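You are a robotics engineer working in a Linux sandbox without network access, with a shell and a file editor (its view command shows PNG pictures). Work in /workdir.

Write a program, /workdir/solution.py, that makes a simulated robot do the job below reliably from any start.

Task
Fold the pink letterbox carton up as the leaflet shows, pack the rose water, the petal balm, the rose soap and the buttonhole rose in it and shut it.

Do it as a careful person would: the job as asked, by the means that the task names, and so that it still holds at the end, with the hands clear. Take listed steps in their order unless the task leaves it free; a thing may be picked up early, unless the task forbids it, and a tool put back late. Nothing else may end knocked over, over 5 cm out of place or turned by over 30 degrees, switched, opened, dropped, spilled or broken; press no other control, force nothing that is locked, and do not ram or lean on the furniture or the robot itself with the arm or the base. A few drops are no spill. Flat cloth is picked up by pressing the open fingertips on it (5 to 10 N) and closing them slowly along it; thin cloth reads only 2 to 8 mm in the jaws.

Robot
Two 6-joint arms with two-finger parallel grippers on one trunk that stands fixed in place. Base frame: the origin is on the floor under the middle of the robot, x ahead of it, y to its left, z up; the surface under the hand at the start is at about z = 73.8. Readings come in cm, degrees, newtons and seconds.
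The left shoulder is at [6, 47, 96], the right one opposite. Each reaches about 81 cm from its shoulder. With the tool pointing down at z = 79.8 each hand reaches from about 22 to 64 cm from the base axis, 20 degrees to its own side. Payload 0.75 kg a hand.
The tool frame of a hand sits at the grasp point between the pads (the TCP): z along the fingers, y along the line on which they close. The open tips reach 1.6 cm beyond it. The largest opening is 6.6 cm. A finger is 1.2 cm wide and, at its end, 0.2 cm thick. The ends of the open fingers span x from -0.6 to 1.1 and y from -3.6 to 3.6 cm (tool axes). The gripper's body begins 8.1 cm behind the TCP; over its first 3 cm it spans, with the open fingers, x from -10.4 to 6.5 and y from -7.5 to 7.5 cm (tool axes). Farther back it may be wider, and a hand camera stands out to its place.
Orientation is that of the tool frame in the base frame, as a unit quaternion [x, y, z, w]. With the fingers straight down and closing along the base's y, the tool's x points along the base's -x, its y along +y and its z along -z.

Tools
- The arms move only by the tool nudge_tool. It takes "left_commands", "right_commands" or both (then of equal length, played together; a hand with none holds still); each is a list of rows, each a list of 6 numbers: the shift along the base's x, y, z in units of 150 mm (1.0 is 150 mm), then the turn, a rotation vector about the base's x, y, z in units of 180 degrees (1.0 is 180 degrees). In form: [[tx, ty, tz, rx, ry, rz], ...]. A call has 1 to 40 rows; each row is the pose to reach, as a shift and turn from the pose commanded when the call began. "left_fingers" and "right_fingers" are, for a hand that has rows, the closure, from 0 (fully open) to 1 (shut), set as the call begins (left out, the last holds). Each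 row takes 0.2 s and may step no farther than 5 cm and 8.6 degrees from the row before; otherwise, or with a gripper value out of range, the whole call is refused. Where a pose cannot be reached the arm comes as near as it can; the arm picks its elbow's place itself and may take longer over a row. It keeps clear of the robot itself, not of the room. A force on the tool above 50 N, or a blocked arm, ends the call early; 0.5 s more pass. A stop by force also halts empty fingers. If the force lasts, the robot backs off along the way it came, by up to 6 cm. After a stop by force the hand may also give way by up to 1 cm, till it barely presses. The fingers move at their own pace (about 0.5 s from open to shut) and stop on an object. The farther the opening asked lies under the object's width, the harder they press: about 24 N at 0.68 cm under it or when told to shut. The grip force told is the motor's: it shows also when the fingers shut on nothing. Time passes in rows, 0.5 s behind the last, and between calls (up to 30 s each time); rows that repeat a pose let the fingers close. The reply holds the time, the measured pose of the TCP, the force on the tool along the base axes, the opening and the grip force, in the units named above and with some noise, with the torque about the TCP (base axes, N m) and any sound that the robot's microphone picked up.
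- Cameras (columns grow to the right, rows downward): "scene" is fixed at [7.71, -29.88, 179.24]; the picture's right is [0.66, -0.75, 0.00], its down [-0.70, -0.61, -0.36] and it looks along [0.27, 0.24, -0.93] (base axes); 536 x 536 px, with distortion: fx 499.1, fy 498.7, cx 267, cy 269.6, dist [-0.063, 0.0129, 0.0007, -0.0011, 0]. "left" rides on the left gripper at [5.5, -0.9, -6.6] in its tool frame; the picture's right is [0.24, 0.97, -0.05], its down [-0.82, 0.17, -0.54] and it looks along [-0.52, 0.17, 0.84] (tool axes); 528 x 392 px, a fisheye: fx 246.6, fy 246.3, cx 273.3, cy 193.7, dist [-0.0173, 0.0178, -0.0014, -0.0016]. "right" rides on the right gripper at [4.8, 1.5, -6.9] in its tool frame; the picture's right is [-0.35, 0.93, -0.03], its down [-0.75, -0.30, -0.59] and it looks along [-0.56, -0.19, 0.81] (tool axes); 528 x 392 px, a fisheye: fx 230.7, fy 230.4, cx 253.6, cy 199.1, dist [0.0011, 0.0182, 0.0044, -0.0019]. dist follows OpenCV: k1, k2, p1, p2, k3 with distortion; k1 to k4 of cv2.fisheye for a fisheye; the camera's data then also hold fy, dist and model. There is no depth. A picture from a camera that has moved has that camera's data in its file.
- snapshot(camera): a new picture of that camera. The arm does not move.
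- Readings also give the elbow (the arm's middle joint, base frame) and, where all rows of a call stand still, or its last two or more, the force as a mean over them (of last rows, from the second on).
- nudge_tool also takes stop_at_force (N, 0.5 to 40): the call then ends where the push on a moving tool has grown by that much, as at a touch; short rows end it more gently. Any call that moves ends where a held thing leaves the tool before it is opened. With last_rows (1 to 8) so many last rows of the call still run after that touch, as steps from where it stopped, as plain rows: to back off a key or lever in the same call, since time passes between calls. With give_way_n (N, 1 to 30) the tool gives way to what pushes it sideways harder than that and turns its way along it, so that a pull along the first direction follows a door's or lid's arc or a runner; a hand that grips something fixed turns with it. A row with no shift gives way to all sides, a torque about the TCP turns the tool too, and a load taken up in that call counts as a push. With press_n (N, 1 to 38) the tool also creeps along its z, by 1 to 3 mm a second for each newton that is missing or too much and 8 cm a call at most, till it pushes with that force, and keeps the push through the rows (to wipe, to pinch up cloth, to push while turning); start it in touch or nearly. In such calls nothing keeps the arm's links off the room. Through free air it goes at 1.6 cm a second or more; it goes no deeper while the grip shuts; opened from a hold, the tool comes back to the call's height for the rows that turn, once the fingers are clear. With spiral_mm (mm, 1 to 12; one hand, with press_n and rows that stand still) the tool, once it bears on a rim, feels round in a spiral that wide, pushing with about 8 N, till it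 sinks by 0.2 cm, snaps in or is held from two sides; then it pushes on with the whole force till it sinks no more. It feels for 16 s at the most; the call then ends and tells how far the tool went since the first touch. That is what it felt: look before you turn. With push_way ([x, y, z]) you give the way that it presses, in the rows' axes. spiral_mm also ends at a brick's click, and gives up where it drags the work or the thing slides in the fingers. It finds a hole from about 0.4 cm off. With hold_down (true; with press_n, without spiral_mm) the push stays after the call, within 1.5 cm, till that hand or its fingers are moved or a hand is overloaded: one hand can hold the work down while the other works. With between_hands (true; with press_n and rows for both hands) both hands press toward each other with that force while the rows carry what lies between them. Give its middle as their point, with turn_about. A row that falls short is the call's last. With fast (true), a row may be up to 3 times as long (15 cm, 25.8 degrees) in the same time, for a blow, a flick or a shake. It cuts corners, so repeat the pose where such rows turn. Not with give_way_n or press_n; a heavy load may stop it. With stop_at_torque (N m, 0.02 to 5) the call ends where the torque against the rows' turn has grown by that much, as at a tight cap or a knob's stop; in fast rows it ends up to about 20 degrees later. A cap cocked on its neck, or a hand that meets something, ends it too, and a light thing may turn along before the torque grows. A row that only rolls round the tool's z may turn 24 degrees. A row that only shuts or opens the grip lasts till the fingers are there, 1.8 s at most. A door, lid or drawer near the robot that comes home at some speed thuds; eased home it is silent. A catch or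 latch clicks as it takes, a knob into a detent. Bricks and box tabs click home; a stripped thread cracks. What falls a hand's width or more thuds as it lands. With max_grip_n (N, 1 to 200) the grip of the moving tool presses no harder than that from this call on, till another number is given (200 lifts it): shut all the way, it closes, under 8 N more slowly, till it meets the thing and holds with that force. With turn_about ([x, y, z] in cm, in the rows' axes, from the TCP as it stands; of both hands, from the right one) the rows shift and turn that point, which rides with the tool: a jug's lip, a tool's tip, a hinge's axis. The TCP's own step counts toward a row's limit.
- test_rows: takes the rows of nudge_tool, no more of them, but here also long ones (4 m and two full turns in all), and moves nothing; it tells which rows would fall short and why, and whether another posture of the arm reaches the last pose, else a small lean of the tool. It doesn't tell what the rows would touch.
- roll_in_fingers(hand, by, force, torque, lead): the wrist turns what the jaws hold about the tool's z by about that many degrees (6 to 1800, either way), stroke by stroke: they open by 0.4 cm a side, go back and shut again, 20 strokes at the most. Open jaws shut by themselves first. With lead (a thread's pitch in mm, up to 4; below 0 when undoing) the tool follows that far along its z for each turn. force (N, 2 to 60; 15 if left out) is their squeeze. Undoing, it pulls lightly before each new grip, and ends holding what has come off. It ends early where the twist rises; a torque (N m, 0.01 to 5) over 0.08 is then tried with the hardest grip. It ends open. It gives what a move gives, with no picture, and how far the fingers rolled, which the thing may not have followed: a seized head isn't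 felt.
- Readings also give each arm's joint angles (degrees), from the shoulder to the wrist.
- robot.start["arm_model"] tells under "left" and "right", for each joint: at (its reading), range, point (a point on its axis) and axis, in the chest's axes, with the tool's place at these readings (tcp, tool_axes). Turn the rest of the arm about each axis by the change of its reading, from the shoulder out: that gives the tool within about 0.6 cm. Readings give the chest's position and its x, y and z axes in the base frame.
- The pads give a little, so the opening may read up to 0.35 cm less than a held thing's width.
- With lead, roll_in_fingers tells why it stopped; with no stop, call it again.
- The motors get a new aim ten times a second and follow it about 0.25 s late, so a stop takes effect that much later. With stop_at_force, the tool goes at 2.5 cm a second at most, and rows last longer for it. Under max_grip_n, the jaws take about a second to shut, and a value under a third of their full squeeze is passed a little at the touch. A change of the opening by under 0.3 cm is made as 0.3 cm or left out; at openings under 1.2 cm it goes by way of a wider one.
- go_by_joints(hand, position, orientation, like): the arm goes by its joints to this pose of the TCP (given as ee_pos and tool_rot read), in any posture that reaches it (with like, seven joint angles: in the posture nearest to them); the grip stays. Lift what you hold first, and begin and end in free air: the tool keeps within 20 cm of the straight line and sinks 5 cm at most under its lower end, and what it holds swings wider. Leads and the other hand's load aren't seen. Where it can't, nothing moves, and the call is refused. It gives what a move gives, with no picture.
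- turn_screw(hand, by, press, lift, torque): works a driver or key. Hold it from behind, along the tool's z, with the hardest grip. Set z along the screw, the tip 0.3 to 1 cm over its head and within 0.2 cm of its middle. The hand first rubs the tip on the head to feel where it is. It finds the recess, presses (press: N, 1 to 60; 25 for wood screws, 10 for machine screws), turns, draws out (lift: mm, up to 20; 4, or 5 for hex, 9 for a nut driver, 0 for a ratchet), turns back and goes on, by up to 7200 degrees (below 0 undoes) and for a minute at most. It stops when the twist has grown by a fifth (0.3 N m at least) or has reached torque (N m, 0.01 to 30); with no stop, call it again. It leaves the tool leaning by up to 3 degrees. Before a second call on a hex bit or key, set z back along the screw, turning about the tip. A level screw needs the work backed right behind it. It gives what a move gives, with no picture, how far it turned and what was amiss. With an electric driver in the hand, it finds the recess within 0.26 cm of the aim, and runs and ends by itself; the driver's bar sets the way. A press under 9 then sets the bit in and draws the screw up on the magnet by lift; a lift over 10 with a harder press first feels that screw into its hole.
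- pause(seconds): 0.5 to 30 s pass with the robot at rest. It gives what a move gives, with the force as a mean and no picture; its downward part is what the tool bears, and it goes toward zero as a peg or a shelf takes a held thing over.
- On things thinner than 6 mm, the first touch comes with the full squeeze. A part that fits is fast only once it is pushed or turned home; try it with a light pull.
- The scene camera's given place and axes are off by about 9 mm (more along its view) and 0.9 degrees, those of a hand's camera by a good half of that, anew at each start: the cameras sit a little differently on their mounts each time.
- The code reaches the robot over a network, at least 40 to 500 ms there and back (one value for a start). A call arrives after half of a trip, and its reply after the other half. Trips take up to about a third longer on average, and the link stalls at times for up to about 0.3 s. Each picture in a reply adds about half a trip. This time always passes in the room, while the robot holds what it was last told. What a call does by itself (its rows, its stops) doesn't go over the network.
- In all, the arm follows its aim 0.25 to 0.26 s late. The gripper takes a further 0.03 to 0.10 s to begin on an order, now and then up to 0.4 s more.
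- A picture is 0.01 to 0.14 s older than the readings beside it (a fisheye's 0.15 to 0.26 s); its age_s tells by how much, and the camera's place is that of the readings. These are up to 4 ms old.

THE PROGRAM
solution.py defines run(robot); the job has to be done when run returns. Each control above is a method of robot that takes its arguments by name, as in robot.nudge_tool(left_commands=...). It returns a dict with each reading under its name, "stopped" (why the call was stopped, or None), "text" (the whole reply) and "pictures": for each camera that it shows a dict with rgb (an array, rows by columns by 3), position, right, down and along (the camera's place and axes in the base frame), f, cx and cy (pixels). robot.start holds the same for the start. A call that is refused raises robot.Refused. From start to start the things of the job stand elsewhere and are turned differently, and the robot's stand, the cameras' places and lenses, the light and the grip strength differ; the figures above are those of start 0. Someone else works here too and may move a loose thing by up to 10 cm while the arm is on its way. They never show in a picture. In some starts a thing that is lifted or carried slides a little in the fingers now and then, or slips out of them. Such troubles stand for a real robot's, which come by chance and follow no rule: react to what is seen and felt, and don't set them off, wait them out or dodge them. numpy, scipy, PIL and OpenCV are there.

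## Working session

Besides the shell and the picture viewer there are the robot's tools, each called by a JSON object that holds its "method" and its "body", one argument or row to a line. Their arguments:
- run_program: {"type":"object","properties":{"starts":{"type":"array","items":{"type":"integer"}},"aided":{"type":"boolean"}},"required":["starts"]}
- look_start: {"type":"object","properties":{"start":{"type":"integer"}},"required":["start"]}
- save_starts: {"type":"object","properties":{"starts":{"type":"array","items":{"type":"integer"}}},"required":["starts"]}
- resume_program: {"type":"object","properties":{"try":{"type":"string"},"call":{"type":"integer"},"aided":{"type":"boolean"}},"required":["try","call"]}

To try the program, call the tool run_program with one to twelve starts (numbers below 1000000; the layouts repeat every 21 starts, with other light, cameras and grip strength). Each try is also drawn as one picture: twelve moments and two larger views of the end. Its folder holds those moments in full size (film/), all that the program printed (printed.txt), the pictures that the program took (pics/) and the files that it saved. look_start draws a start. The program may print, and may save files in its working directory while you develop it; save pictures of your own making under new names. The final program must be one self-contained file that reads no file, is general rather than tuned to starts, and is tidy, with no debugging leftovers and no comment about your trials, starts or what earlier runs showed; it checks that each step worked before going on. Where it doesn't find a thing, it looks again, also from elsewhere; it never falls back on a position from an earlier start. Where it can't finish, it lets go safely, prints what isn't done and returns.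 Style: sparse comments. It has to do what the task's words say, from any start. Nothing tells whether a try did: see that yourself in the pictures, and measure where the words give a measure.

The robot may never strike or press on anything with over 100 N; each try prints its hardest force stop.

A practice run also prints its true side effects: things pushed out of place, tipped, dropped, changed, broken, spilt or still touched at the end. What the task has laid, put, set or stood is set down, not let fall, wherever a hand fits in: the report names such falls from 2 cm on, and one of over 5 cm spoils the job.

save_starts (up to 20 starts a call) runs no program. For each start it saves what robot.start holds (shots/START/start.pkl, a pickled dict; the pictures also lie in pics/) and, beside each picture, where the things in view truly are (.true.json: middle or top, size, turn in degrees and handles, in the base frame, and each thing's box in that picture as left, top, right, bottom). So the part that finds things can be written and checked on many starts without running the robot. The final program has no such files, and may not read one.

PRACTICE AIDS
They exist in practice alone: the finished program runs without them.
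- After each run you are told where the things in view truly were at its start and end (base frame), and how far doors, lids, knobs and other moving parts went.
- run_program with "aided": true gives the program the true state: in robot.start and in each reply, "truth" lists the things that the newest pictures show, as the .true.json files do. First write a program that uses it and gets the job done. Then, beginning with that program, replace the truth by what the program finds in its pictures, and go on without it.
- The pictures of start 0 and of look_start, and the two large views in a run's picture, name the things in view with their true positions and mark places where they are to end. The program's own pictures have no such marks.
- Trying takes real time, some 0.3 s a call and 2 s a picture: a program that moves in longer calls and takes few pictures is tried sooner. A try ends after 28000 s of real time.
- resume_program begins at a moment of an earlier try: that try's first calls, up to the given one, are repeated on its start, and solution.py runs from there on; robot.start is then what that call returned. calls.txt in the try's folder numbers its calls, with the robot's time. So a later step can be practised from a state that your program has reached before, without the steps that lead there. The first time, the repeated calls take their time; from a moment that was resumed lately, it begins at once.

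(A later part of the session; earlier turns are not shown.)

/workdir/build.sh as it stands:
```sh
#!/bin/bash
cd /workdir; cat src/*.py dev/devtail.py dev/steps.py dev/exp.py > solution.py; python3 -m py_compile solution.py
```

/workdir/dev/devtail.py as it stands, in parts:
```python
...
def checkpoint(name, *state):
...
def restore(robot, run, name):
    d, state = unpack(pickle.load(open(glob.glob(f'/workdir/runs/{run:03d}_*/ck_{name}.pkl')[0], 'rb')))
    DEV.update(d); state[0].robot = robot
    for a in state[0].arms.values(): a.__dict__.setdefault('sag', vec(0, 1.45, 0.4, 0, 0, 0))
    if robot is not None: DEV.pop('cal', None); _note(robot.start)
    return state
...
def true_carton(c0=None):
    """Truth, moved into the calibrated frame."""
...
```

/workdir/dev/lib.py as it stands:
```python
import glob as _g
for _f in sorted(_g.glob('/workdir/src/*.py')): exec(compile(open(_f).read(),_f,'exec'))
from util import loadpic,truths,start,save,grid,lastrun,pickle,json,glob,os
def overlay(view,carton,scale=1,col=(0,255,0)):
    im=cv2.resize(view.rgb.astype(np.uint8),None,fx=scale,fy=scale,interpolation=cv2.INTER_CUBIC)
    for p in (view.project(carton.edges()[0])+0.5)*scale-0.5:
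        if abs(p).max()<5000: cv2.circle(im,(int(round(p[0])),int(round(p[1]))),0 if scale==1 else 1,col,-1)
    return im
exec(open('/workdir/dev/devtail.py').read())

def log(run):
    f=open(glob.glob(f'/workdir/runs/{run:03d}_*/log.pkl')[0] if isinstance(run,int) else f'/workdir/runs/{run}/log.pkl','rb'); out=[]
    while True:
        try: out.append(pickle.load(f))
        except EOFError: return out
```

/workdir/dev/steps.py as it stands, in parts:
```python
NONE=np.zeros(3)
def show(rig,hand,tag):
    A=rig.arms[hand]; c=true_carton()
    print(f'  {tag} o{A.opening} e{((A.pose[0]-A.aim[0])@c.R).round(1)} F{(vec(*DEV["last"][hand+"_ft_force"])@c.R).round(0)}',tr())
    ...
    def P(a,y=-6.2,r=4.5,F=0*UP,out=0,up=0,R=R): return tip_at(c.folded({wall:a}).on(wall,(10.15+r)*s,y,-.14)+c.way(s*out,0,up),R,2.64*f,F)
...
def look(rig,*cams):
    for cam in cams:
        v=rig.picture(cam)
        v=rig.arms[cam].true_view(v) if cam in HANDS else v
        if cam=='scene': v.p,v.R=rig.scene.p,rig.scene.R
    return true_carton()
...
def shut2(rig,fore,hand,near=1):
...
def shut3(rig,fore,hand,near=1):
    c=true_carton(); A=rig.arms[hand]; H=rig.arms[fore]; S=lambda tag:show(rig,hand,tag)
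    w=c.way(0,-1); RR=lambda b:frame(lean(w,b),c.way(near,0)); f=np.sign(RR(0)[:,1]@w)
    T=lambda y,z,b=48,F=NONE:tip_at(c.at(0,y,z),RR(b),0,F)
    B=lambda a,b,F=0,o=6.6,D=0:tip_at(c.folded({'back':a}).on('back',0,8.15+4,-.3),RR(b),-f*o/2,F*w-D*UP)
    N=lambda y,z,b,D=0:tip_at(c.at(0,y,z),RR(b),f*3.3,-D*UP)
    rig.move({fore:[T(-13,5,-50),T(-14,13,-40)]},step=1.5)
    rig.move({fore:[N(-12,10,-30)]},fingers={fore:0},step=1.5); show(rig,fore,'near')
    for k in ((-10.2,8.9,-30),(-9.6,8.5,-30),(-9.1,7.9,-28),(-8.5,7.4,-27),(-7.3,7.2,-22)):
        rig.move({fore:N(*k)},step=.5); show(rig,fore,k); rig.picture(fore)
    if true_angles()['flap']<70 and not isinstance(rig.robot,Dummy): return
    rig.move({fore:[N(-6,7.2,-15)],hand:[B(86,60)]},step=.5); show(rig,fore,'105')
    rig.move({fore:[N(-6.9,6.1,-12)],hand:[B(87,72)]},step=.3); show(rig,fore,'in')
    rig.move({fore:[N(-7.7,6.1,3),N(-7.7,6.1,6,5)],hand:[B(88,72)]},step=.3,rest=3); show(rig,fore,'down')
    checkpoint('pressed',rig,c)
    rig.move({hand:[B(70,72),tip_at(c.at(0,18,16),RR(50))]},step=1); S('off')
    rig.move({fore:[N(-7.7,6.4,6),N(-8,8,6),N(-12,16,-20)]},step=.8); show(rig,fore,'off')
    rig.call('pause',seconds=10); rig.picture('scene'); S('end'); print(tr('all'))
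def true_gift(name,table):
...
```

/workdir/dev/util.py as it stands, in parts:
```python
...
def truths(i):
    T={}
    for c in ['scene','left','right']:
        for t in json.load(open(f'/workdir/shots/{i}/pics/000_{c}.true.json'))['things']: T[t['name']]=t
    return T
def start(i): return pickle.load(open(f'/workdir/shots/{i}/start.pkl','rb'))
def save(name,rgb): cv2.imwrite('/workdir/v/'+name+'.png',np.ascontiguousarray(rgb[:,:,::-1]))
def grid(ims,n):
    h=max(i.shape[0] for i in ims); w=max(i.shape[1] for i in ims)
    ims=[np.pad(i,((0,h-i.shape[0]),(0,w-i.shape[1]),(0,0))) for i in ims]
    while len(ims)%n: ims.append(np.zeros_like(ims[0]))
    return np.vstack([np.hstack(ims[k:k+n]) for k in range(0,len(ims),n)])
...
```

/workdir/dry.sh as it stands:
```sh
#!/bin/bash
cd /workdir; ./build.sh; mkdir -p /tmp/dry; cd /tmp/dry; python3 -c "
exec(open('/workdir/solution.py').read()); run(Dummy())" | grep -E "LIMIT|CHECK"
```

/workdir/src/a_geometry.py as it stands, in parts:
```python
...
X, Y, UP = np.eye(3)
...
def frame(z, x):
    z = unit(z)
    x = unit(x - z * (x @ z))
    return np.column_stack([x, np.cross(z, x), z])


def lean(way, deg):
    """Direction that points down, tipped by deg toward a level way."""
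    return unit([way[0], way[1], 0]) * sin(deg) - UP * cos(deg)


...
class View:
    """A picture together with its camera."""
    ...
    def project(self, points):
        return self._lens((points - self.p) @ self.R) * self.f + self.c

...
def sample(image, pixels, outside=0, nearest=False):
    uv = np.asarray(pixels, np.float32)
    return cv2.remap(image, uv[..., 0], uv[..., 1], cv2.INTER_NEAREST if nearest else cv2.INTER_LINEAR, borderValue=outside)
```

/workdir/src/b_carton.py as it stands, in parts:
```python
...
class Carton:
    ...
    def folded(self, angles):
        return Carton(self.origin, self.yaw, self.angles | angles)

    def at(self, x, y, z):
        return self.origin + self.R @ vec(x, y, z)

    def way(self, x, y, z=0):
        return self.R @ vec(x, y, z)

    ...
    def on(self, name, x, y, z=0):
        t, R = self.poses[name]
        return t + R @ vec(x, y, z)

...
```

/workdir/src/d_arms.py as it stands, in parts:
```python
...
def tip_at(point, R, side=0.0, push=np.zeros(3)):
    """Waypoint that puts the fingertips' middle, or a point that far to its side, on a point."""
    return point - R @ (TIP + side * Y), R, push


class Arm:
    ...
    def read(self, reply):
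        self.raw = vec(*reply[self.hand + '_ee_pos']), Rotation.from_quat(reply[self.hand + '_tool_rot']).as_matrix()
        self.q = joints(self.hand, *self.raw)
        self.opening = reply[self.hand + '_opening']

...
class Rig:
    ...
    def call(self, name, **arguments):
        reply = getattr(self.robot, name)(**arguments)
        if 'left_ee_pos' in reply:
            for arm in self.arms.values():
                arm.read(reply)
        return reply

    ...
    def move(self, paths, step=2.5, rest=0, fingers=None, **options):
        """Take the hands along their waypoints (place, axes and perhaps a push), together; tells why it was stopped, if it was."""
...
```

```bash
cd /workdir && cat dev/util.py | sed -n 1,34p; python3 - <<'E'
import sys; sys.path.insert(0,'/workdir/dev')
from lib import *
fs=sorted(glob.glob('runs/070_start14/pics/*left.png'))
print(fs)
ims=[cv2.imread(f)[...,::-1] for f in (fs[0],fs[2],fs[3],fs[4])]
save('t',grid(ims,2))
E
```

```text
import numpy as np, cv2, json, pickle, glob, os
from scipy.spatial.transform import Rotation as Rot
np.set_printoptions(precision=2, suppress=True, linewidth=170)
def loadpic(path):
    d=json.load(open(path[:-4]+'.json'))
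    for k in('position','right','down','along','dist'): d[k]=np.array(d[k],float)
    d['rgb']=cv2.imread(path)[:,:,::-1].copy()
    return d
def proj(pic,P):
    R=np.array([pic['right'],pic['down'],pic['along']])
    c=(P-pic['position'])@R.T
    d=pic['dist']
    if pic['model']=='fisheye':
        r=np.hypot(c[...,0],c[...,1])+1e-9; t=np.arctan2(r,c[...,2]); t2=t*t
        s=t*(1+t2*(d[0]+t2*(d[1]+t2*(d[2]+t2*d[3]))))/r
        x,y=c[...,0]*s,c[...,1]*s
    else:
        a,b=c[...,0]/c[...,2],c[...,1]/c[...,2]; r2=a*a+b*b
        k=1+r2*(d[0]+r2*(d[1]+r2*d[4]))
        x=a*k+2*d[2]*a*b+d[3]*(r2+2*a*a); y=b*k+d[2]*(r2+2*b*b)+2*d[3]*a*b
    return np.stack([pic['f']*x+pic['cx'],pic['fy']*y+pic['cy']],-1)
def truths(i):
    T={}
    for c in ['scene','left','right']:
        for t in json.load(open(f'/workdir/shots/{i}/pics/000_{c}.true.json'))['things']: T[t['name']]=t
    return T
def start(i): return pickle.load(open(f'/workdir/shots/{i}/start.pkl','rb'))
def save(name,rgb): cv2.imwrite('/workdir/v/'+name+'.png',np.ascontiguousarray(rgb[:,:,::-1]))
def grid(ims,n):
    h=max(i.shape[0] for i in ims); w=max(i.shape[1] for i in ims)
    ims=[np.pad(i,((0,h-i.shape[0]),(0,w-i.shape[1]),(0,0))) for i in ims]
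    while len(ims)%n: ims.append(np.zeros_like(ims[0]))
    return np.vstack([np.hstack(ims[k:k+n]) for k in range(0,len(ims),n)])
def lastrun(k=-1): return sorted(glob.glob('/workdir/runs/*'),key=lambda s:int(os.path.basename(s).split('_')[0]))[k]
['runs/070_start14/pics/301_left.png', 'runs/070_start14/pics/303_left.png', 'runs/070_start14/pics/305_left.png', 'runs/070_start14/pics/307_left.png', 'runs/070_start14/pics/309_left.png']
```

View /workdir/v/t.png

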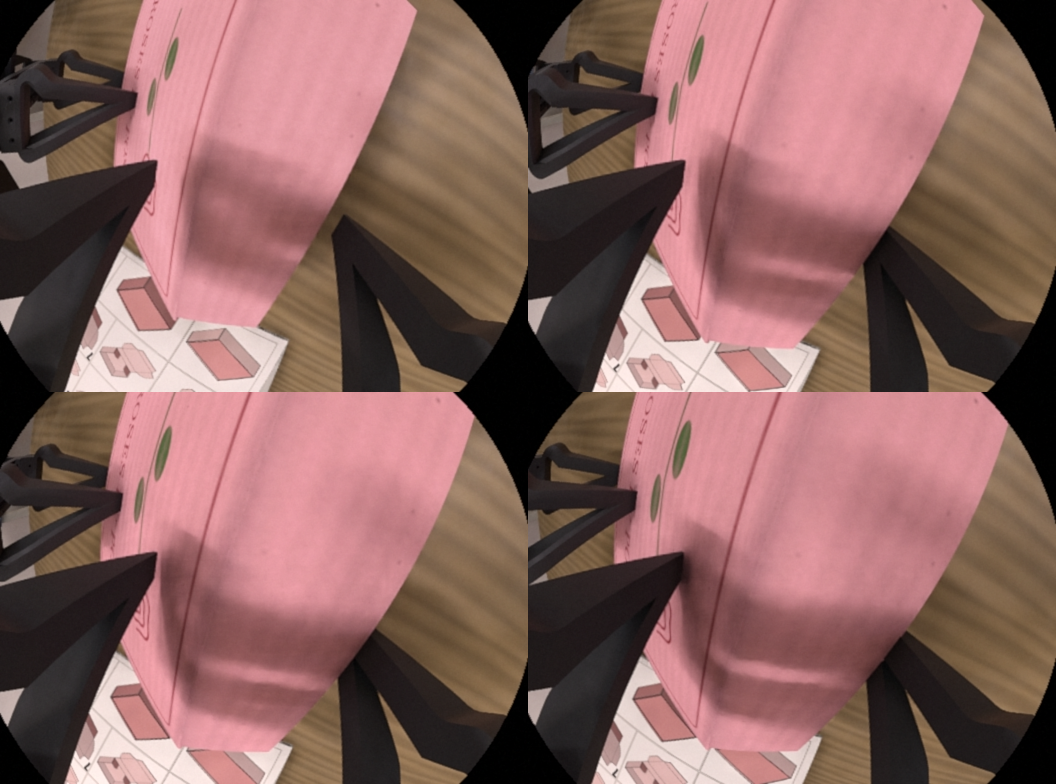

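```bash
cd /workdir && python3 - <<'E'
s=open('dev/steps.py').read()
a=s.index("    N=lambda y,z,b,D=0"); b=s.index("    rig.call('pause',seconds=10)")
s=s[:a]+"""    rig.move({fore:[T(-12,5,-50),T(-13,10.5,-20),T(-12,10,0)]},step=1.5)
    rig.move({fore:[T(-9.4,7.4,-3),T(-7.9,7.3,-15)]},step=.5); show(rig,fore,'85')
    rig.move({fore:[T(-5.9,8.8,-38)]},step=.5); show(rig,fore,'110')
    rig.move({fore:[T(-6.9,6.3,-45)],hand:[B(87,20)]},step=.3); show(rig,fore,'in')
    rig.move({fore:[T(-9,7,-45),T(-9,11,-45)]},step=1); show(rig,fore,'off')
    rig.move({fore:[T(-5.5,11,-45),T(-5.8,5.6,-45),T(-5.8,5.6,-45,-4*UP)]},step=.8,rest=3); show(rig,fore,'down')
    checkpoint('pressed',rig,c)
    rig.move({hand:[B(70,30),tip_at(c.at(0,18,16),RR(30))]},step=1); S('off')
    rig.move({fore:[T(-5.8,5.8,-45),T(-6,8,-45),T(-10,14,-45)]},step=.8); show(rig,fore,'off')
"""+s[b:]
open('dev/steps.py','w').write(s)
E
./dry.sh
```

```text
CHECKPOINT pressed call 243
```

{"method": "resume_program", "body": {
  "try": "067_start14",
  "call": 237,
  "aided": true
}}

```text
start 14: the program ran to its end; ended at 672 s after 10 calls; force stops 0; side effects: none; picture: runs/071_start14/film.png
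truly, at the start (base frame, cm): pink letterbox carton middle [42.5, 0.4, 74.3], turned -178.0 degrees; rose water middle [43.6, 39.8, 75.5], turned 146.0 degrees; pink letterbox carton inside top [42.5, 0.3, 74.5], turned -178.0 degrees; petal balm middle [62.7, 25.8, 75.4], turned -16.0 degrees; rose soap middle [39.6, -45.1, 75.3], turned 66.0 degrees; buttonhole rose middle [39.2, -37.1, 76.2], turned 78.0 degrees; pink letterbox carton right front ear middle [29.3, 10.7, 74.3], turned to -0.0 degrees (shut 90.0, open 0.0); pink letterbox carton front wall middle [42.1, 11.2, 74.3], turned to -0.0 degrees (shut 90.0, open 0.0); pink letterbox carton wall top middle [42.0, 14.2, 74.3], turned to -0.0 degrees (shut 90.0, open 0.0); pink letterbox carton right side middle [29.7, 0.0, 74.3], turned to 0.0 degrees (shut 90.0, open 0.0); pink letterbox carton inner wall middle [41.9, 17.2, 74.3], turned to -0.0 degrees (shut 90.0, open 0.0); pink letterbox carton right back ear middle [30.1, -10.8, 74.3], turned to 0.0 degrees (shut 90.0, open 0.0); pink letterbox carton right lid wing middle [31.5, -21.4, 74.3], turned to 0.0 degrees (shut 90.0, open 0.0); pink letterbox carton back wall middle [42.9, -10.4, 74.3], turned to -0.0 degrees (shut 90.0, open 0.0); pink letterbox carton lid middle [43.2, -20.7, 74.3], turned to 0.0 degrees (shut 90.0, open 0.0); pink letterbox carton left front ear middle [54.9, 11.6, 74.3], turned to -0.0 degrees (shut 90.0, open 0.0)
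truly, at the end (base frame, cm): pink letterbox carton middle [42.8, 2.3, 74.3], turned 170.0 degrees; rose water middle [48.4, 2.6, 75.8], turned -100.0 degrees; pink letterbox carton inside top [42.8, 2.1, 74.5], turned 170.0 degrees; petal balm middle [43.2, 3.9, 75.7], turned -10.0 degrees; rose soap middle [38.0, 5.5, 75.6], turned -100.0 degrees; buttonhole rose middle [41.4, -2.0, 76.5], turned 61.0 degrees; pink letterbox carton lid flap middle [40.6, -9.9, 94.4], turned to 63.3 degrees (shut 90.0, open 0.0); pink letterbox carton lid middle [40.5, -10.6, 85.6], turned to 37.9 degrees (shut 90.0, open 0.0); pink letterbox carton wall top middle [44.2, 10.0, 79.7], turned to 80.1 degrees (shut 90.0, open 0.0); pink letterbox carton front wall middle [44.2, 10.4, 77.0], turned to 89.5 degrees (shut 90.0, open 0.0); pink letterbox carton inner wall middle [44.1, 9.7, 77.2], turned to 99.0 degrees (shut 90.0, open 0.0); pink letterbox carton right lid wing middle [31.5, -7.0, 86.2], turned to 96.8 degrees (shut 90.0, open 0.0); pink letterbox carton left lid wing middle [50.1, -10.3, 86.2], turned to 99.2 degrees (shut 90.0, open 0.0); pink letterbox carton back wall middle [41.0, -7.6, 76.2], turned to 43.9 degrees (shut 90.0, open 0.0); pink letterbox carton left side middle [52.8, 0.5, 77.0], turned to 88.8 degrees (shut 90.0, open 0.0); pink letterbox carton right side middle [32.8, 4.1, 77.0], turned to 89.6 degrees (shut 90.0, open 0.0)
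truly, parts that move: pink letterbox carton right front ear turns from 90 (shut) to 0 (open) degrees: -0 at the start, -0 to -0 on the way, -0 at the end; pink letterbox carton front wall turns from 90 (shut) to 0 (open) degrees: -0 at the start, -0 to 89.6 on the way, 89.5 at the end; pink letterbox carton wall top turns from 90 (shut) to 0 (open) degrees: -0 at the start, -0 to 80.1 on the way, 80.1 at the end; pink letterbox carton right side turns from 90 (shut) to 0 (open) degrees: 0 at the start, 0 to 89.6 on the way, 89.6 at the end; pink letterbox carton inner wall turns from 90 (shut) to 0 (open) degrees: -0 at the start, -0 to 99.2 on the way, 99 at the end; pink letterbox carton right back ear turns from 90 (shut) to 0 (open) degrees: 0 at the start, 0 to 90 on the way, 89.4 at the end; pink letterbox carton right lid wing turns from 90 (shut) to 0 (open) degrees: 0 at the start, 0 to 96.9 on the way, 96.8 at the end; pink letterbox carton back wall turns from 90 (shut) to 0 (open) degrees: -0 at the start, -0 to 90.5 on the way, 43.9 at the end
[237] c42.7,2.2 y169 back=86 front=90 inner=99 be-=90 fe-=90 wing-=99 side-=89 lid=71 flap=49 be+=89 fe+=90 wing+=97 side+=90 top=80
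  85 o0.0 e[-0.1 -0.8 -0.7] F[-12.   3.  -5.] [239] c42.7,2.1 y169 flap=74
  110 o0.0 e[-0.2 -1.1 -1.3] F[-9. -1. -7.] [240] c42.8,2.3 y169 back=90 lid=61 flap=98
  in o0.0 e[-0.2 -0.6 -0.6] F[-2. -1. -1.] [241] c43.0,2.7 y170 lid=68
  off o0.0 e[-0.3 -1.6 -1.2] F[  1. -11. -11.] [242] c43.2,2.9 y170 lid=64 flap=44
  down o0.0 e[-0.1 -0.8 -0.7] F[-4. -2.  1.] [243] c43.1,3.1 y171 back=86 lid=76 flap=112
CHECKPOINT pressed call 243
  off o6.58 e[0.  0.  0.4] F[-6. -7. -3.] [244] c42.8,2.8 y170 flap=110
  off o0.0 e[ 0. -0. -0.] F[-10.   3.  -4.] [245] c42.8,2.3 y170 back=44 lid=38 flap=63
  end o6.58 e[0.  0.1 0.4] F[-7. -6. -2.] [247] c42.8,2.3 y170 
[247] c42.8,2.3 y170 back=44 front=90 inner=99 be-=89 fe-=90 wing-=99 side-=89 lid=38 flap=63 be+=89 fe+=90 wing+=97 side+=90 top=80
```

```bash
cd /workdir && python3 - <<'E'
s=open('dev/steps.py').read()
a=s.index("    rig.move({fore:[T(-12,5,-50),T(-13,10.5,-20)"); b=s.index("    rig.move({fore:[T(-9,7,-45),T(-9,11,-45)]}")
s=s[:a]+"""    def P(phi,t,off=0,d=2.6):
        m=c.folded({'back':86+(23-phi)/5,'lid':94-phi-(23-phi)/5,'flap':t})
        return tip_at(m.on('flap',0,28.7+d,-.35-off),RR(-50))
    rig.move({fore:[T(-12,5,-50),T(-12.5,10.5,-50),T(-9.5,9.6,-50),P(24,80)]},step=.8); show(rig,fore,'80')
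    rig.move({fore:[P(24,108)]},step=.5); show(rig,fore,'108')
    rig.move({fore:[P(18,107),P(13,102,0,2.2)],hand:[B(86,26),B(87,21)]},step=.4); show(rig,fore,'in')
"""+s[b:]
open('dev/steps.py','w').write(s)
E
cat > dev/exp.py <<'E'
def run(robot):
    rig,c=restore(robot,71,'pressed'); fore,hand,near='left','right',1
    c=true_carton(); H=rig.arms[fore]
    w=c.way(0,-1); RR=lambda b:frame(lean(w,b),c.way(near,0))
    T=lambda y,z,b=48,F=NONE:tip_at(c.at(0,y,z),RR(b),0,F)
    rig.move({hand:[T(18,16,30),T(22,9,74)]},step=1.5)
    rig.move({fore:[T(-6,8,-45),T(-12,14,-45)]},step=1)
    c=look(rig,'scene')
    rig.move({fore:[T(-11,4,-50),T(-8.6,4,-50)]},step=1)
    checkpoint('stop',rig,c)
    shut2(rig,fore,hand)
E
./dry.sh
```

```text
CHECKPOINT stop call 246
CHECKPOINT ajar call 249
CHECKPOINT pressed call 254
```

{"method": "resume_program", "body": {
  "try": "071_start14",
  "call": 243,
  "aided": true
}}

```text
start 14: the program ran to its end; ended at 704 s after 16 calls; force stops 0; side effects: none; picture: runs/072_start14/film.png
truly, at the start (base frame, cm): pink letterbox carton middle [42.5, 0.4, 74.3], turned -178.0 degrees; rose water middle [43.6, 39.8, 75.5], turned 146.0 degrees; pink letterbox carton inside top [42.5, 0.3, 74.5], turned -178.0 degrees; petal balm middle [62.7, 25.8, 75.4], turned -16.0 degrees; rose soap middle [39.6, -45.1, 75.3], turned 66.0 degrees; buttonhole rose middle [39.2, -37.1, 76.2], turned 78.0 degrees; pink letterbox carton right front ear middle [29.3, 10.7, 74.3], turned to -0.0 degrees (shut 90.0, open 0.0); pink letterbox carton front wall middle [42.1, 11.2, 74.3], turned to -0.0 degrees (shut 90.0, open 0.0); pink letterbox carton wall top middle [42.0, 14.2, 74.3], turned to -0.0 degrees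 (shut 90.0, open 0.0); pink letterbox carton right side middle [29.7, 0.0, 74.3], turned to 0.0 degrees (shut 90.0, open 0.0); pink letterbox carton inner wall middle [41.9, 17.2, 74.3], turned to -0.0 degrees (shut 90.0, open 0.0); pink letterbox carton right back ear middle [30.1, -10.8, 74.3], turned to 0.0 degrees (shut 90.0, open 0.0); pink letterbox carton right lid wing middle [31.5, -21.4, 74.3], turned to 0.0 degrees (shut 90.0, open 0.0); pink letterbox carton back wall middle [42.9, -10.4, 74.3], turned to -0.0 degrees (shut 90.0, open 0.0); pink letterbox carton lid middle [43.2, -20.7, 74.3], turned to 0.0 degrees (shut 90.0, open 0.0); pink letterbox carton left front ear middle [54.9, 11.6, 74.3], turned to -0.0 degrees (shut 90.0, open 0.0)
truly, at the end (base frame, cm): pink letterbox carton middle [43.0, 2.4, 74.3], turned 170.0 degrees; rose water middle [48.7, 2.8, 75.8], turned -99.0 degrees; pink letterbox carton inside top [43.0, 2.3, 74.5], turned 170.0 degrees; petal balm middle [43.4, 4.1, 75.7], turned -9.0 degrees; rose soap middle [38.2, 5.6, 75.6], turned -99.0 degrees; buttonhole rose middle [41.6, -1.9, 76.5], turned 62.0 degrees; pink letterbox carton lid middle [41.3, -7.9, 85.9], turned to 50.3 degrees (shut 90.0, open 0.0); pink letterbox carton wall top middle [44.3, 10.2, 79.7], turned to 80.1 degrees (shut 90.0, open 0.0); pink letterbox carton lid flap middle [41.7, -5.2, 95.0], turned to 36.9 degrees (shut 90.0, open 0.0); pink letterbox carton front wall middle [44.4, 10.5, 77.0], turned to 89.6 degrees (shut 90.0, open 0.0); pink letterbox carton inner wall middle [44.3, 9.8, 77.2], turned to 99.0 degrees (shut 90.0, open 0.0); pink letterbox carton left lid wing middle [50.8, -7.5, 85.9], turned to 99.1 degrees (shut 90.0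, open 0.0); pink letterbox carton right lid wing middle [32.3, -4.3, 85.9], turned to 96.8 degrees (shut 90.0, open 0.0); pink letterbox carton back wall middle [41.4, -7.3, 76.3], turned to 48.5 degrees (shut 90.0, open 0.0); pink letterbox carton right back ear middle [34.5, -4.2, 77.0], turned to 86.9 degrees (shut 90.0, open 0.0); pink letterbox carton left back ear middle [48.8, -6.6, 77.0], turned to 88.6 degrees (shut 90.0, open 0.0)
truly, parts that move: pink letterbox carton right front ear turns from 90 (shut) to 0 (open) degrees: -0 at the start, -0 to -0 on the way, -0 at the end; pink letterbox carton front wall turns from 90 (shut) to 0 (open) degrees: -0 at the start, -0 to 89.6 on the way, 89.6 at the end; pink letterbox carton wall top turns from 90 (shut) to 0 (open) degrees: -0 at the start, -0 to 80.1 on the way, 80.1 at the end; pink letterbox carton right side turns from 90 (shut) to 0 (open) degrees: 0 at the start, 0 to 89.6 on the way, 89.6 at the end; pink letterbox carton inner wall turns from 90 (shut) to 0 (open) degrees: -0 at the start, -0 to 99.2 on the way, 99 at the end; pink letterbox carton right back ear turns from 90 (shut) to 0 (open) degrees: 0 at the start, 0 to 90 on the way, 86.9 at the end; pink letterbox carton right lid wing turns from 90 (shut) to 0 (open) degrees: 0 at the start, 0 to 96.9 on the way, 96.8 at the end; pink letterbox carton back wall turns from 90 (shut) to 0 (open) degrees: -0 at the start, -0 to 90.5 on the way, 48.5 at the end
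CHECKPOINT stop call 247
  48 o6.58 e[-0.  0.  0.] F[4. 5. 5.] [248] c42.7,2.6 y170 back=62 lid=47 flap=63 be+=88
  82 o6.6 e[-0.1 -0.   0.1] F[ 2.  4. -6.] [249] c42.8,2.8 y170 back=79
  31 o6.58 e[ 0.  -0.1  0.2] F[7. 7. 3.] [250] c42.8,2.8 y170 back=87 lid=72 be+=89
CHECKPOINT ajar call 250
  80 o0.0 e[-0.1 -0.1 -0. ] F[ 9. -4.  3.] [251] c42.8,2.8 y170 
  108 o0.0 e[-0.3 -0.4 -0. ] F[ 9. -7.  3.] [252] c42.8,2.4 y170 lid=75 flap=80
  in o0.0 e[-0.4 -0.6  0. ] F[-1. -4.  5.] [253] c43.0,2.4 y170 back=90 lid=73 flap=86
  off o0.0 e[-0.1 -0.  -0. ] F[ 1.  0. -5.] [254] c43.0,2.4 y170 lid=79 flap=63
  down o0.0 e[-0.1  0.   0.4] F[ 0. -0. 11.] [255] c43.0,2.4 y170 lid=88 flap=16
CHECKPOINT pressed call 255
  off o6.58 e[-0.  -0.   0.4] F[-7. -6. -3.] [256] c43.0,2.4 y170 flap=13
  off o0.0 e[-0.  0.  0.] F[-9.  3. -4.] [257] c43.0,2.4 y170 back=48 lid=50 flap=37 be+=87
  end o6.58 e[ 0.  -0.   0.4] F[-8. -7. -2.] [259] c43.0,2.4 y170 be-=89
[259] c43.0,2.4 y170 back=48 front=90 inner=99 be-=89 fe-=90 wing-=99 side-=89 lid=50 flap=37 be+=87 fe+=90 wing+=97 side+=90 top=80
```

```bash
cd /workdir && python3 - <<'E'
s=open('dev/steps.py').read()
a=s.index("    def P(phi,t,off=0,d=2.6)"); b=s.index("    rig.move({fore:[T(-9,7,-45),T(-9,11,-45)]}")
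s=s[:a]+"""    def P(phi,t,off=0,d=3.7,F=0):
        m=c.folded({'back':87,'lid':93-phi,'flap':t})
        return tip_at(m.on('flap',0,28.7+d,-.35-off),RR(-50),0,-F*w)
    rig.move({fore:[T(-12,5,-50),T(-12.5,10,-50),P(22,60,1),P(22,80,F=1)]},step=.8); show(rig,fore,'80')
    rig.move({fore:[P(22,95,F=1.5),P(23,112,F=2)],hand:[B(86,31,1),B(86,31,2)]},step=.5); show(rig,fore,'112')
    rig.move({fore:[P(18,112,0,3.3,2),P(13,104,0,2.5,2)],hand:[B(86,26,2),B(87,21,2)]},step=.4); show(rig,fore,'in')
"""+s[b:]
open('dev/steps.py','w').write(s)
E
cat > dev/exp.py <<'E'
def run(robot):
    rig,c=restore(robot,72,'ajar')
    shut3(rig,'left','right')
E
./dry.sh
```

```text
CHECKPOINT pressed call 255
```

{"method": "resume_program", "body": {
  "try": "072_start14",
  "call": 250,
  "aided": true
}}

```text
start 14: the program ran to its end; ended at 704 s after 9 calls; force stops 0; side effects: none; picture: runs/073_start14/film.png
truly, at the start (base frame, cm): pink letterbox carton middle [42.5, 0.4, 74.3], turned -178.0 degrees; rose water middle [43.6, 39.8, 75.5], turned 146.0 degrees; pink letterbox carton inside top [42.5, 0.3, 74.5], turned -178.0 degrees; petal balm middle [62.7, 25.8, 75.4], turned -16.0 degrees; rose soap middle [39.6, -45.1, 75.3], turned 66.0 degrees; buttonhole rose middle [39.2, -37.1, 76.2], turned 78.0 degrees; pink letterbox carton right front ear middle [29.3, 10.7, 74.3], turned to -0.0 degrees (shut 90.0, open 0.0); pink letterbox carton front wall middle [42.1, 11.2, 74.3], turned to -0.0 degrees (shut 90.0, open 0.0); pink letterbox carton wall top middle [42.0, 14.2, 74.3], turned to -0.0 degrees (shut 90.0, open 0.0); pink letterbox carton right side middle [29.7, 0.0, 74.3], turned to 0.0 degrees (shut 90.0, open 0.0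); pink letterbox carton inner wall middle [41.9, 17.2, 74.3], turned to -0.0 degrees (shut 90.0, open 0.0); pink letterbox carton right back ear middle [30.1, -10.8, 74.3], turned to 0.0 degrees (shut 90.0, open 0.0); pink letterbox carton right lid wing middle [31.5, -21.4, 74.3], turned to 0.0 degrees (shut 90.0, open 0.0); pink letterbox carton back wall middle [42.9, -10.4, 74.3], turned to -0.0 degrees (shut 90.0, open 0.0); pink letterbox carton lid middle [43.2, -20.7, 74.3], turned to 0.0 degrees (shut 90.0, open 0.0); pink letterbox carton left front ear middle [54.9, 11.6, 74.3], turned to -0.0 degrees (shut 90.0, open 0.0)
truly, at the end (base frame, cm): pink letterbox carton middle [42.8, 2.8, 74.3], turned 170.0 degrees; rose water middle [48.4, 3.1, 75.8], turned -100.0 degrees; petal balm middle [43.2, 4.4, 75.7], turned -9.0 degrees; rose soap middle [37.9, 5.9, 75.6], turned -99.0 degrees; pink letterbox carton wall top middle [44.1, 10.5, 79.7], turned to 80.1 degrees (shut 90.0, open 0.0); pink letterbox carton front wall middle [44.2, 10.9, 77.0], turned to 89.6 degrees (shut 90.0, open 0.0); pink letterbox carton inner wall middle [44.0, 10.2, 77.2], turned to 99.0 degrees (shut 90.0, open 0.0); pink letterbox carton lid flap middle [44.0, 9.7, 76.9], turned to 85.7 degrees (shut 90.0, open 0.0); pink letterbox carton lid middle [42.6, 2.1, 79.4], turned to 94.1 degrees (shut 90.0, open 0.0); pink letterbox carton back wall middle [41.4, -5.4, 77.0], turned to 87.8 degrees (shut 90.0, open 0.0); pink letterbox carton left side middle [52.8, 1.1, 77.0], turned to 89.6 degrees (shut 90.0, open 0.0); pink letterbox carton right lid wing middle [33.4, 4.0, 77.4], turned to 96.8 degrees (shut 90.0, open 0.0); pink letterbox carton right side middle [32.7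, 4.5, 77.0], turned to 89.6 degrees (shut 90.0, open 0.0); leaflet middle [75.5, -9.0, 87.5], turned -87.0 degrees
truly, parts that move: pink letterbox carton right front ear turns from 90 (shut) to 0 (open) degrees: -0 at the start, -0 to -0 on the way, -0 at the end; pink letterbox carton front wall turns from 90 (shut) to 0 (open) degrees: -0 at the start, -0 to 89.6 on the way, 89.6 at the end; pink letterbox carton wall top turns from 90 (shut) to 0 (open) degrees: -0 at the start, -0 to 80.1 on the way, 80.1 at the end; pink letterbox carton right side turns from 90 (shut) to 0 (open) degrees: 0 at the start, 0 to 89.6 on the way, 89.6 at the end; pink letterbox carton inner wall turns from 90 (shut) to 0 (open) degrees: -0 at the start, -0 to 99.2 on the way, 99 at the end; pink letterbox carton right back ear turns from 90 (shut) to 0 (open) degrees: 0 at the start, 0 to 89.5 on the way, 89.5 at the end; pink letterbox carton right lid wing turns from 90 (shut) to 0 (open) degrees: 0 at the start, 0 to 96.8 on the way, 96.8 at the end; pink letterbox carton back wall turns from 90 (shut) to 0 (open) degrees: -0 at the start, -0 to 87.9 on the way, 87.8 at the end
  80 o0.0 e[-0.   0.  -0.1] F[ 8. -4.  4.] [251] c42.8,2.8 y170 lid=74 flap=71
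  112 o0.0 e[-0.2 -0.2 -0. ] F[ 8. -6.  3.] [252] c42.7,2.6 y170 flap=104
  in o0.0 e[-0.1 -0.1 -0.1] F[-1. -3.  4.] [253] c42.8,2.6 y170 lid=82 flap=98
  off o0.0 e[-0.1 -0.1  0.1] F[ 1.  0. -6.] [254] c42.8,2.8 y170 flap=94
  down o0.0 e[ 0.1 -0.2 -0.5] F[-2.  1.  4.] [255] c42.8,2.8 y170 lid=94 flap=86
CHECKPOINT pressed call 255
  off o6.58 e[ 0.  -0.   0.4] F[-7. -7. -2.] [256] c42.8,2.8 y170 
  off o0.0 e[-0.  0.  0.] F[-10.   3.  -4.] [257] c42.8,2.8 y170 
  end o6.58 e[ 0.  -0.   0.4] F[-6. -6. -2.] [259] c42.8,2.8 y170 
[259] c42.8,2.8 y170 back=88 front=90 inner=99 be-=89 fe-=90 wing-=99 side-=90 lid=94 flap=86 be+=90 fe+=90 wing+=97 side+=90 top=80
```

```bash
cd /workdir; cp dev/steps.py dev/steps_073.py; for r in 032 040 043 045 051 053; do echo "== $r"; awk '/^def run/,0' runs/${r}_start14/solution.py; done; python3 - <<'E'
import sys; sys.path.insert(0,'/workdir/dev')
from lib import *
for i in range(21):
    T=truths(i); c=T['pink letterbox carton']
    print(i,c['centre'][:2],round(c['yaw']),' '.join(f"{k.split()[-1][:5]}({t['centre'][0]:.0f},{t['centre'][1]:.0f})" for k,t in T.items() if 'carton' not in k and 'centre' in t))
E
```

```text
== 032
def run(robot):
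    rig,c=restore(robot,30,'cal')
    L,Rr='left','right'; A=rig.arms[L]
    p=c.at(-2,3,0); way=unit((p-shoulder(Rr))*[1,1,0])
    RH=frame(lean(c.way(0,-1),30),c.way(1,0))
    hold(rig,Rr,p,RH,25); st(rig,c,Rr); print(rig.arms[Rr].q)
    c=true_carton()
    hand,name,edge=L,'side+',(15.45,-3)
    w=c.way(-1,0); e=c.at(*edge,0)
    x=np.cross(w,UP); x=x*np.sign(x@(shoulder(hand)-e))
    RR=lambda b:frame(lean(w,b),x); s=-3.3*np.sign(RR(0)[:,1]@w)
    T=lambda p,F=0*UP,b=10:tip_at(p,RR(b),s,F)
    def show(tag):
        d=A.tip(s)-true_carton().on(name,*edge,-.14)
        print(f'  {tag} z{A.tip(s)[2]-e[2]:.2f} d{(d@c.R).round(2)} F{(vec(*DEV["last"][hand+"_ft_force"])@c.R).round(0)}',DEV['T']['right side']['centre'],tr()); return d[2]
    rig.move({hand:A.route(T(e-.6*w+3*UP),90)},fingers={hand:0})
    checkpoint('held',rig,c)
    rig.move({hand:T(e-.6*w+0.6*UP)},step=0.5); show('pre'); rig.settle(hand); print(A.bias,A.q)
    rig.move({hand:[T(e-.6*w),T(e-.6*w,-5*UP)]},step=0.3); show('down')
    rig.move({hand:[T(e-.6*w,-5*UP+3*w),T(e,-5*UP+4*w),T(e,-4*UP+10*w)]},step=0.3); show('touch')
    for a in (5,10,15,20,30,40,50):
        rig.move({hand:T(e+5.3*(sin(a)*UP+w*(1-cos(a))),8*(w*cos(a)-UP*sin(a))+min(a/5,3)*(UP*cos(a)+w*sin(a)))},step=0.3)
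        if show(a)>1: break
== 040
def run(robot):
    rig,c=restore(robot,36,'held')
    side(rig,'left',1)
    checkpoint('sides',rig,c)
== 043
def run(robot):
    rig,c=restore(robot,30,'cal')
    hold(rig,'right',c.at(0,6,0),frame(lean(c.way(0,-1),35),c.way(0,1)),30)
    side(rig,'left',-1)
    side(rig,'left',1)
    checkpoint('sides',rig,c)
    R=frame(lean(c.way(0,1),12),c.way(1,0))
    ear_in(rig,'left','front',-1,R)
    ear_in(rig,'left','front',1,R)
    checkpoint('ears',rig,c)
== 045
def run(robot):
    rig,c=restore(robot,43,'sides')
    for s in (1,-1):
        ear_in(rig,'left','front',s)
    checkpoint('ears',rig,c)
    front(rig,'left')
    checkpoint('curl',rig,c)
== 051
def run(robot):
    rig,c=restore(robot,45,'ears')
    front(rig,'left')
    checkpoint('curl',rig,c)
    roll(rig,'left')
    checkpoint('rolled',rig,c)
== 053
def run(robot):
    rig,c=restore(robot,51,'curl')
    roll(rig,'left')
    A=rig.arms['right']
    rig.move({'right':[A.aim[:2]]})
    checkpoint('rolled',rig,c)
    for s in (1,-1):
        ear_in(rig,'right','back',s)
    checkpoint('bears',rig,c)
    lift_lid(rig,'right')
    checkpoint('lifted',rig,c)
0 [32.7, -0.8] 143 water(26,-57) balm(58,20) soap(45,26) rose(46,-42)
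1 [42.7, 27.4] 154 water(32,53) balm(36,-21) soap(40,62) rose(60,-16)
2 [42.8, 0.6] 142 water(32,32) balm(45,27) soap(27,-43) rose(43,-36)
3 [36.4, -15.2] 149 water(44,21) balm(33,21) soap(24,-54) rose(48,-56)
4 [46.2, 5.0] 179 water(35,43) balm(42,28) soap(39,-45) rose(51,-31)
5 [46.7, 16.4] -176 water(44,46) balm(42,-27) soap(34,42) rose(68,-11)
6 [43.1, -16.2] -5 water(68,18) balm(27,-36) soap(34,18) rose(41,-51)
7 [40.9, -14.8] -11 water(56,28) balm(34,30) soap(32,-52) rose(55,-52)
8 [44.7, -16.4] 42 water(30,-38) balm(71,19) soap(54,38) rose(42,-49)
9 [42.8, -3.1] 163 water(54,34) balm(46,-41) soap(30,31) rose(58,-36)
10 [43.3, -1.1] 153 water(41,27) balm(29,-39) soap(63,21) rose(51,-41)
11 [48.3, 3.3] 172 water(35,-35) balm(74,35) soap(45,37) rose(56,-36)
12 [41.9, 7.8] 175 water(33,-42) balm(44,40) soap(33,40) rose(54,-24)
13 [41.9, 3.8] -169 water(43,-36) balm(59,28) soap(26,28) rose(58,-31)
14 [42.5, 0.4] -178 water(44,40) balm(63,26) soap(40,-45) rose(39,-37)
15 [41.9, -0.3] -159 water(38,30) balm(35,40) soap(62,-33) rose(48,-45)
16 [42.0, 2.1] 180 water(38,-45) balm(34,27) soap(65,32) rose(55,-30)
17 [41.4, -0.9] 161 water(66,28) balm(45,23) soap(30,-49) rose(55,-31)
18 [43.1, 5.2] 168 water(54,25) balm(47,34) soap(41,-41) rose(54,-44)
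19 [43.4, 4.3] -179 water(39,34) balm(51,27) soap(37,-31) rose(49,-33)
20 [47.3, 12.8] 165 water(49,-46) balm(41,44) soap(34,30) rose(57,-36)
```

View /workdir/v/rect.png

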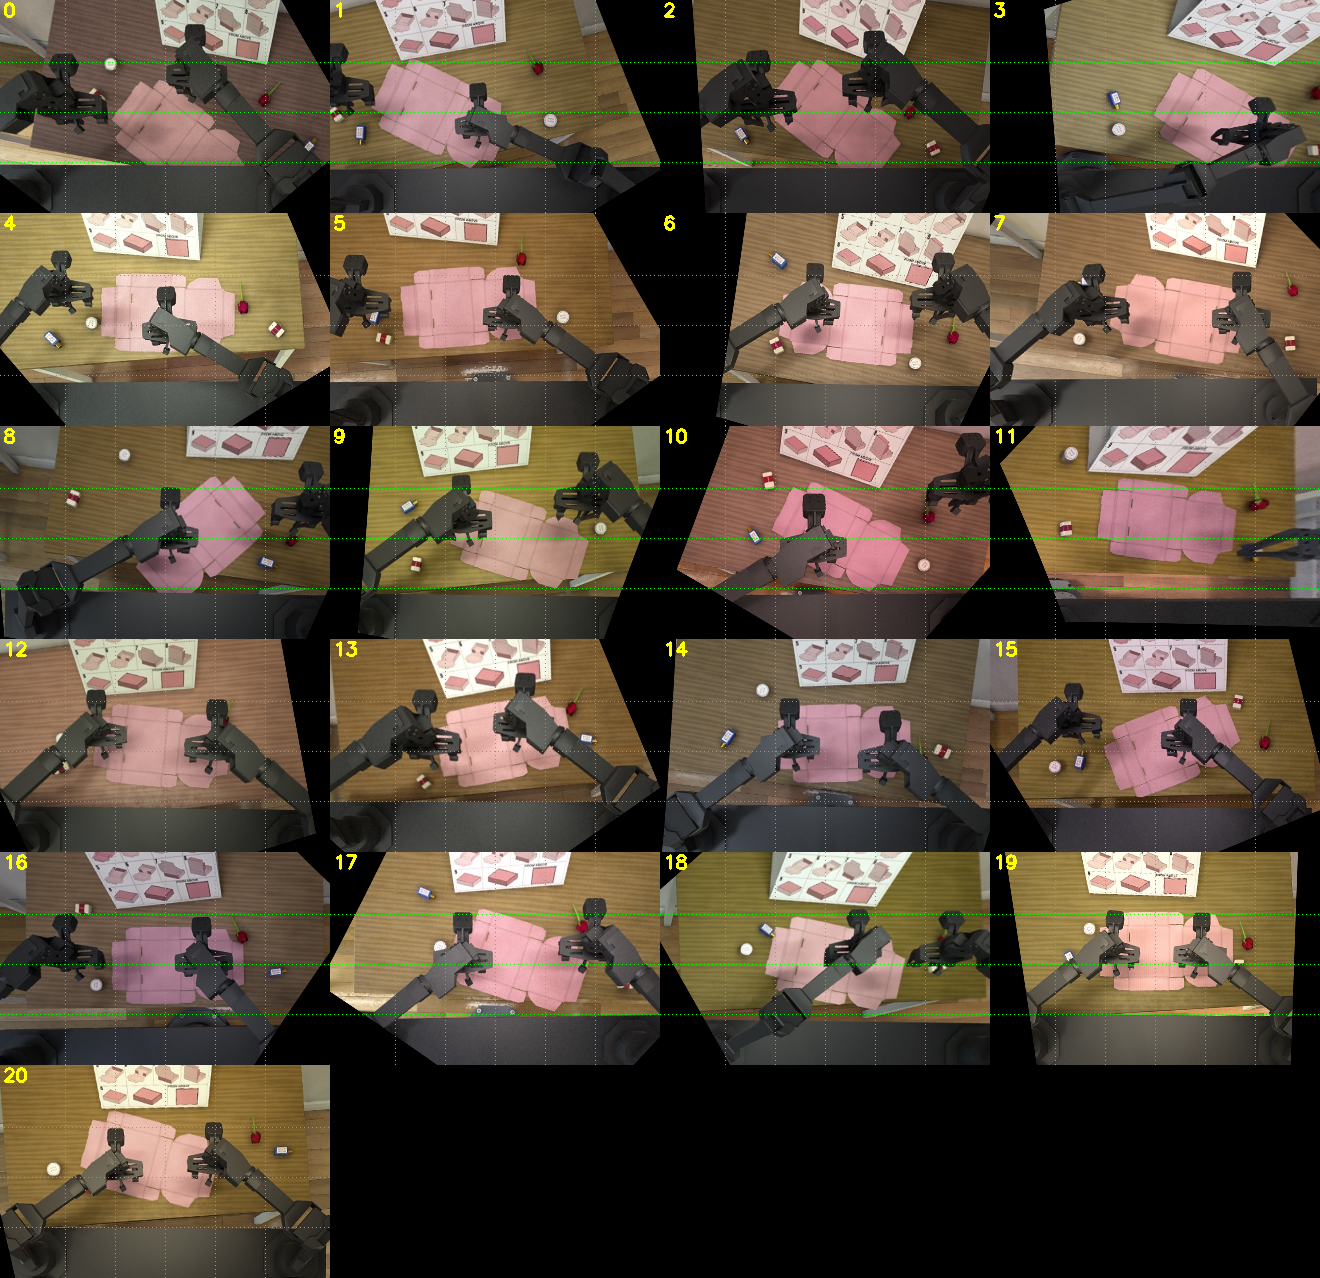

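```bash
cd /workdir && python3 - <<'E'
import sys; sys.path.insert(0,'/workdir/dev')
from lib import *
ims=[]
for i in (1,3,5,8,11,20):
    v=View(start(i)['pictures']['scene']); z=truths(i)['pink letterbox carton']['centre'][2]
    xs,ys=np.arange(100,10,-1/2.5),np.arange(90,-90,-1/2.5)
    g=np.stack([*np.meshgrid(xs,ys,indexing='ij'),np.full((len(xs),len(ys)),z)],-1)
    im=sample(v.rgb,v.project(g)).astype(np.uint8)
    im[::50,::4]=(0,255,0); im[::4,25::50]=(0,255,0)
    cv2.putText(im,str(i),(3,18),0,.7,(255,255,0),2); ims.append(im)
save('t',grid(ims,2))
for i in (0,6,13): print({k:t for k,t in truths(i).items() if 'leaf' in k})
E
```

```text
{}
{}
{}
```

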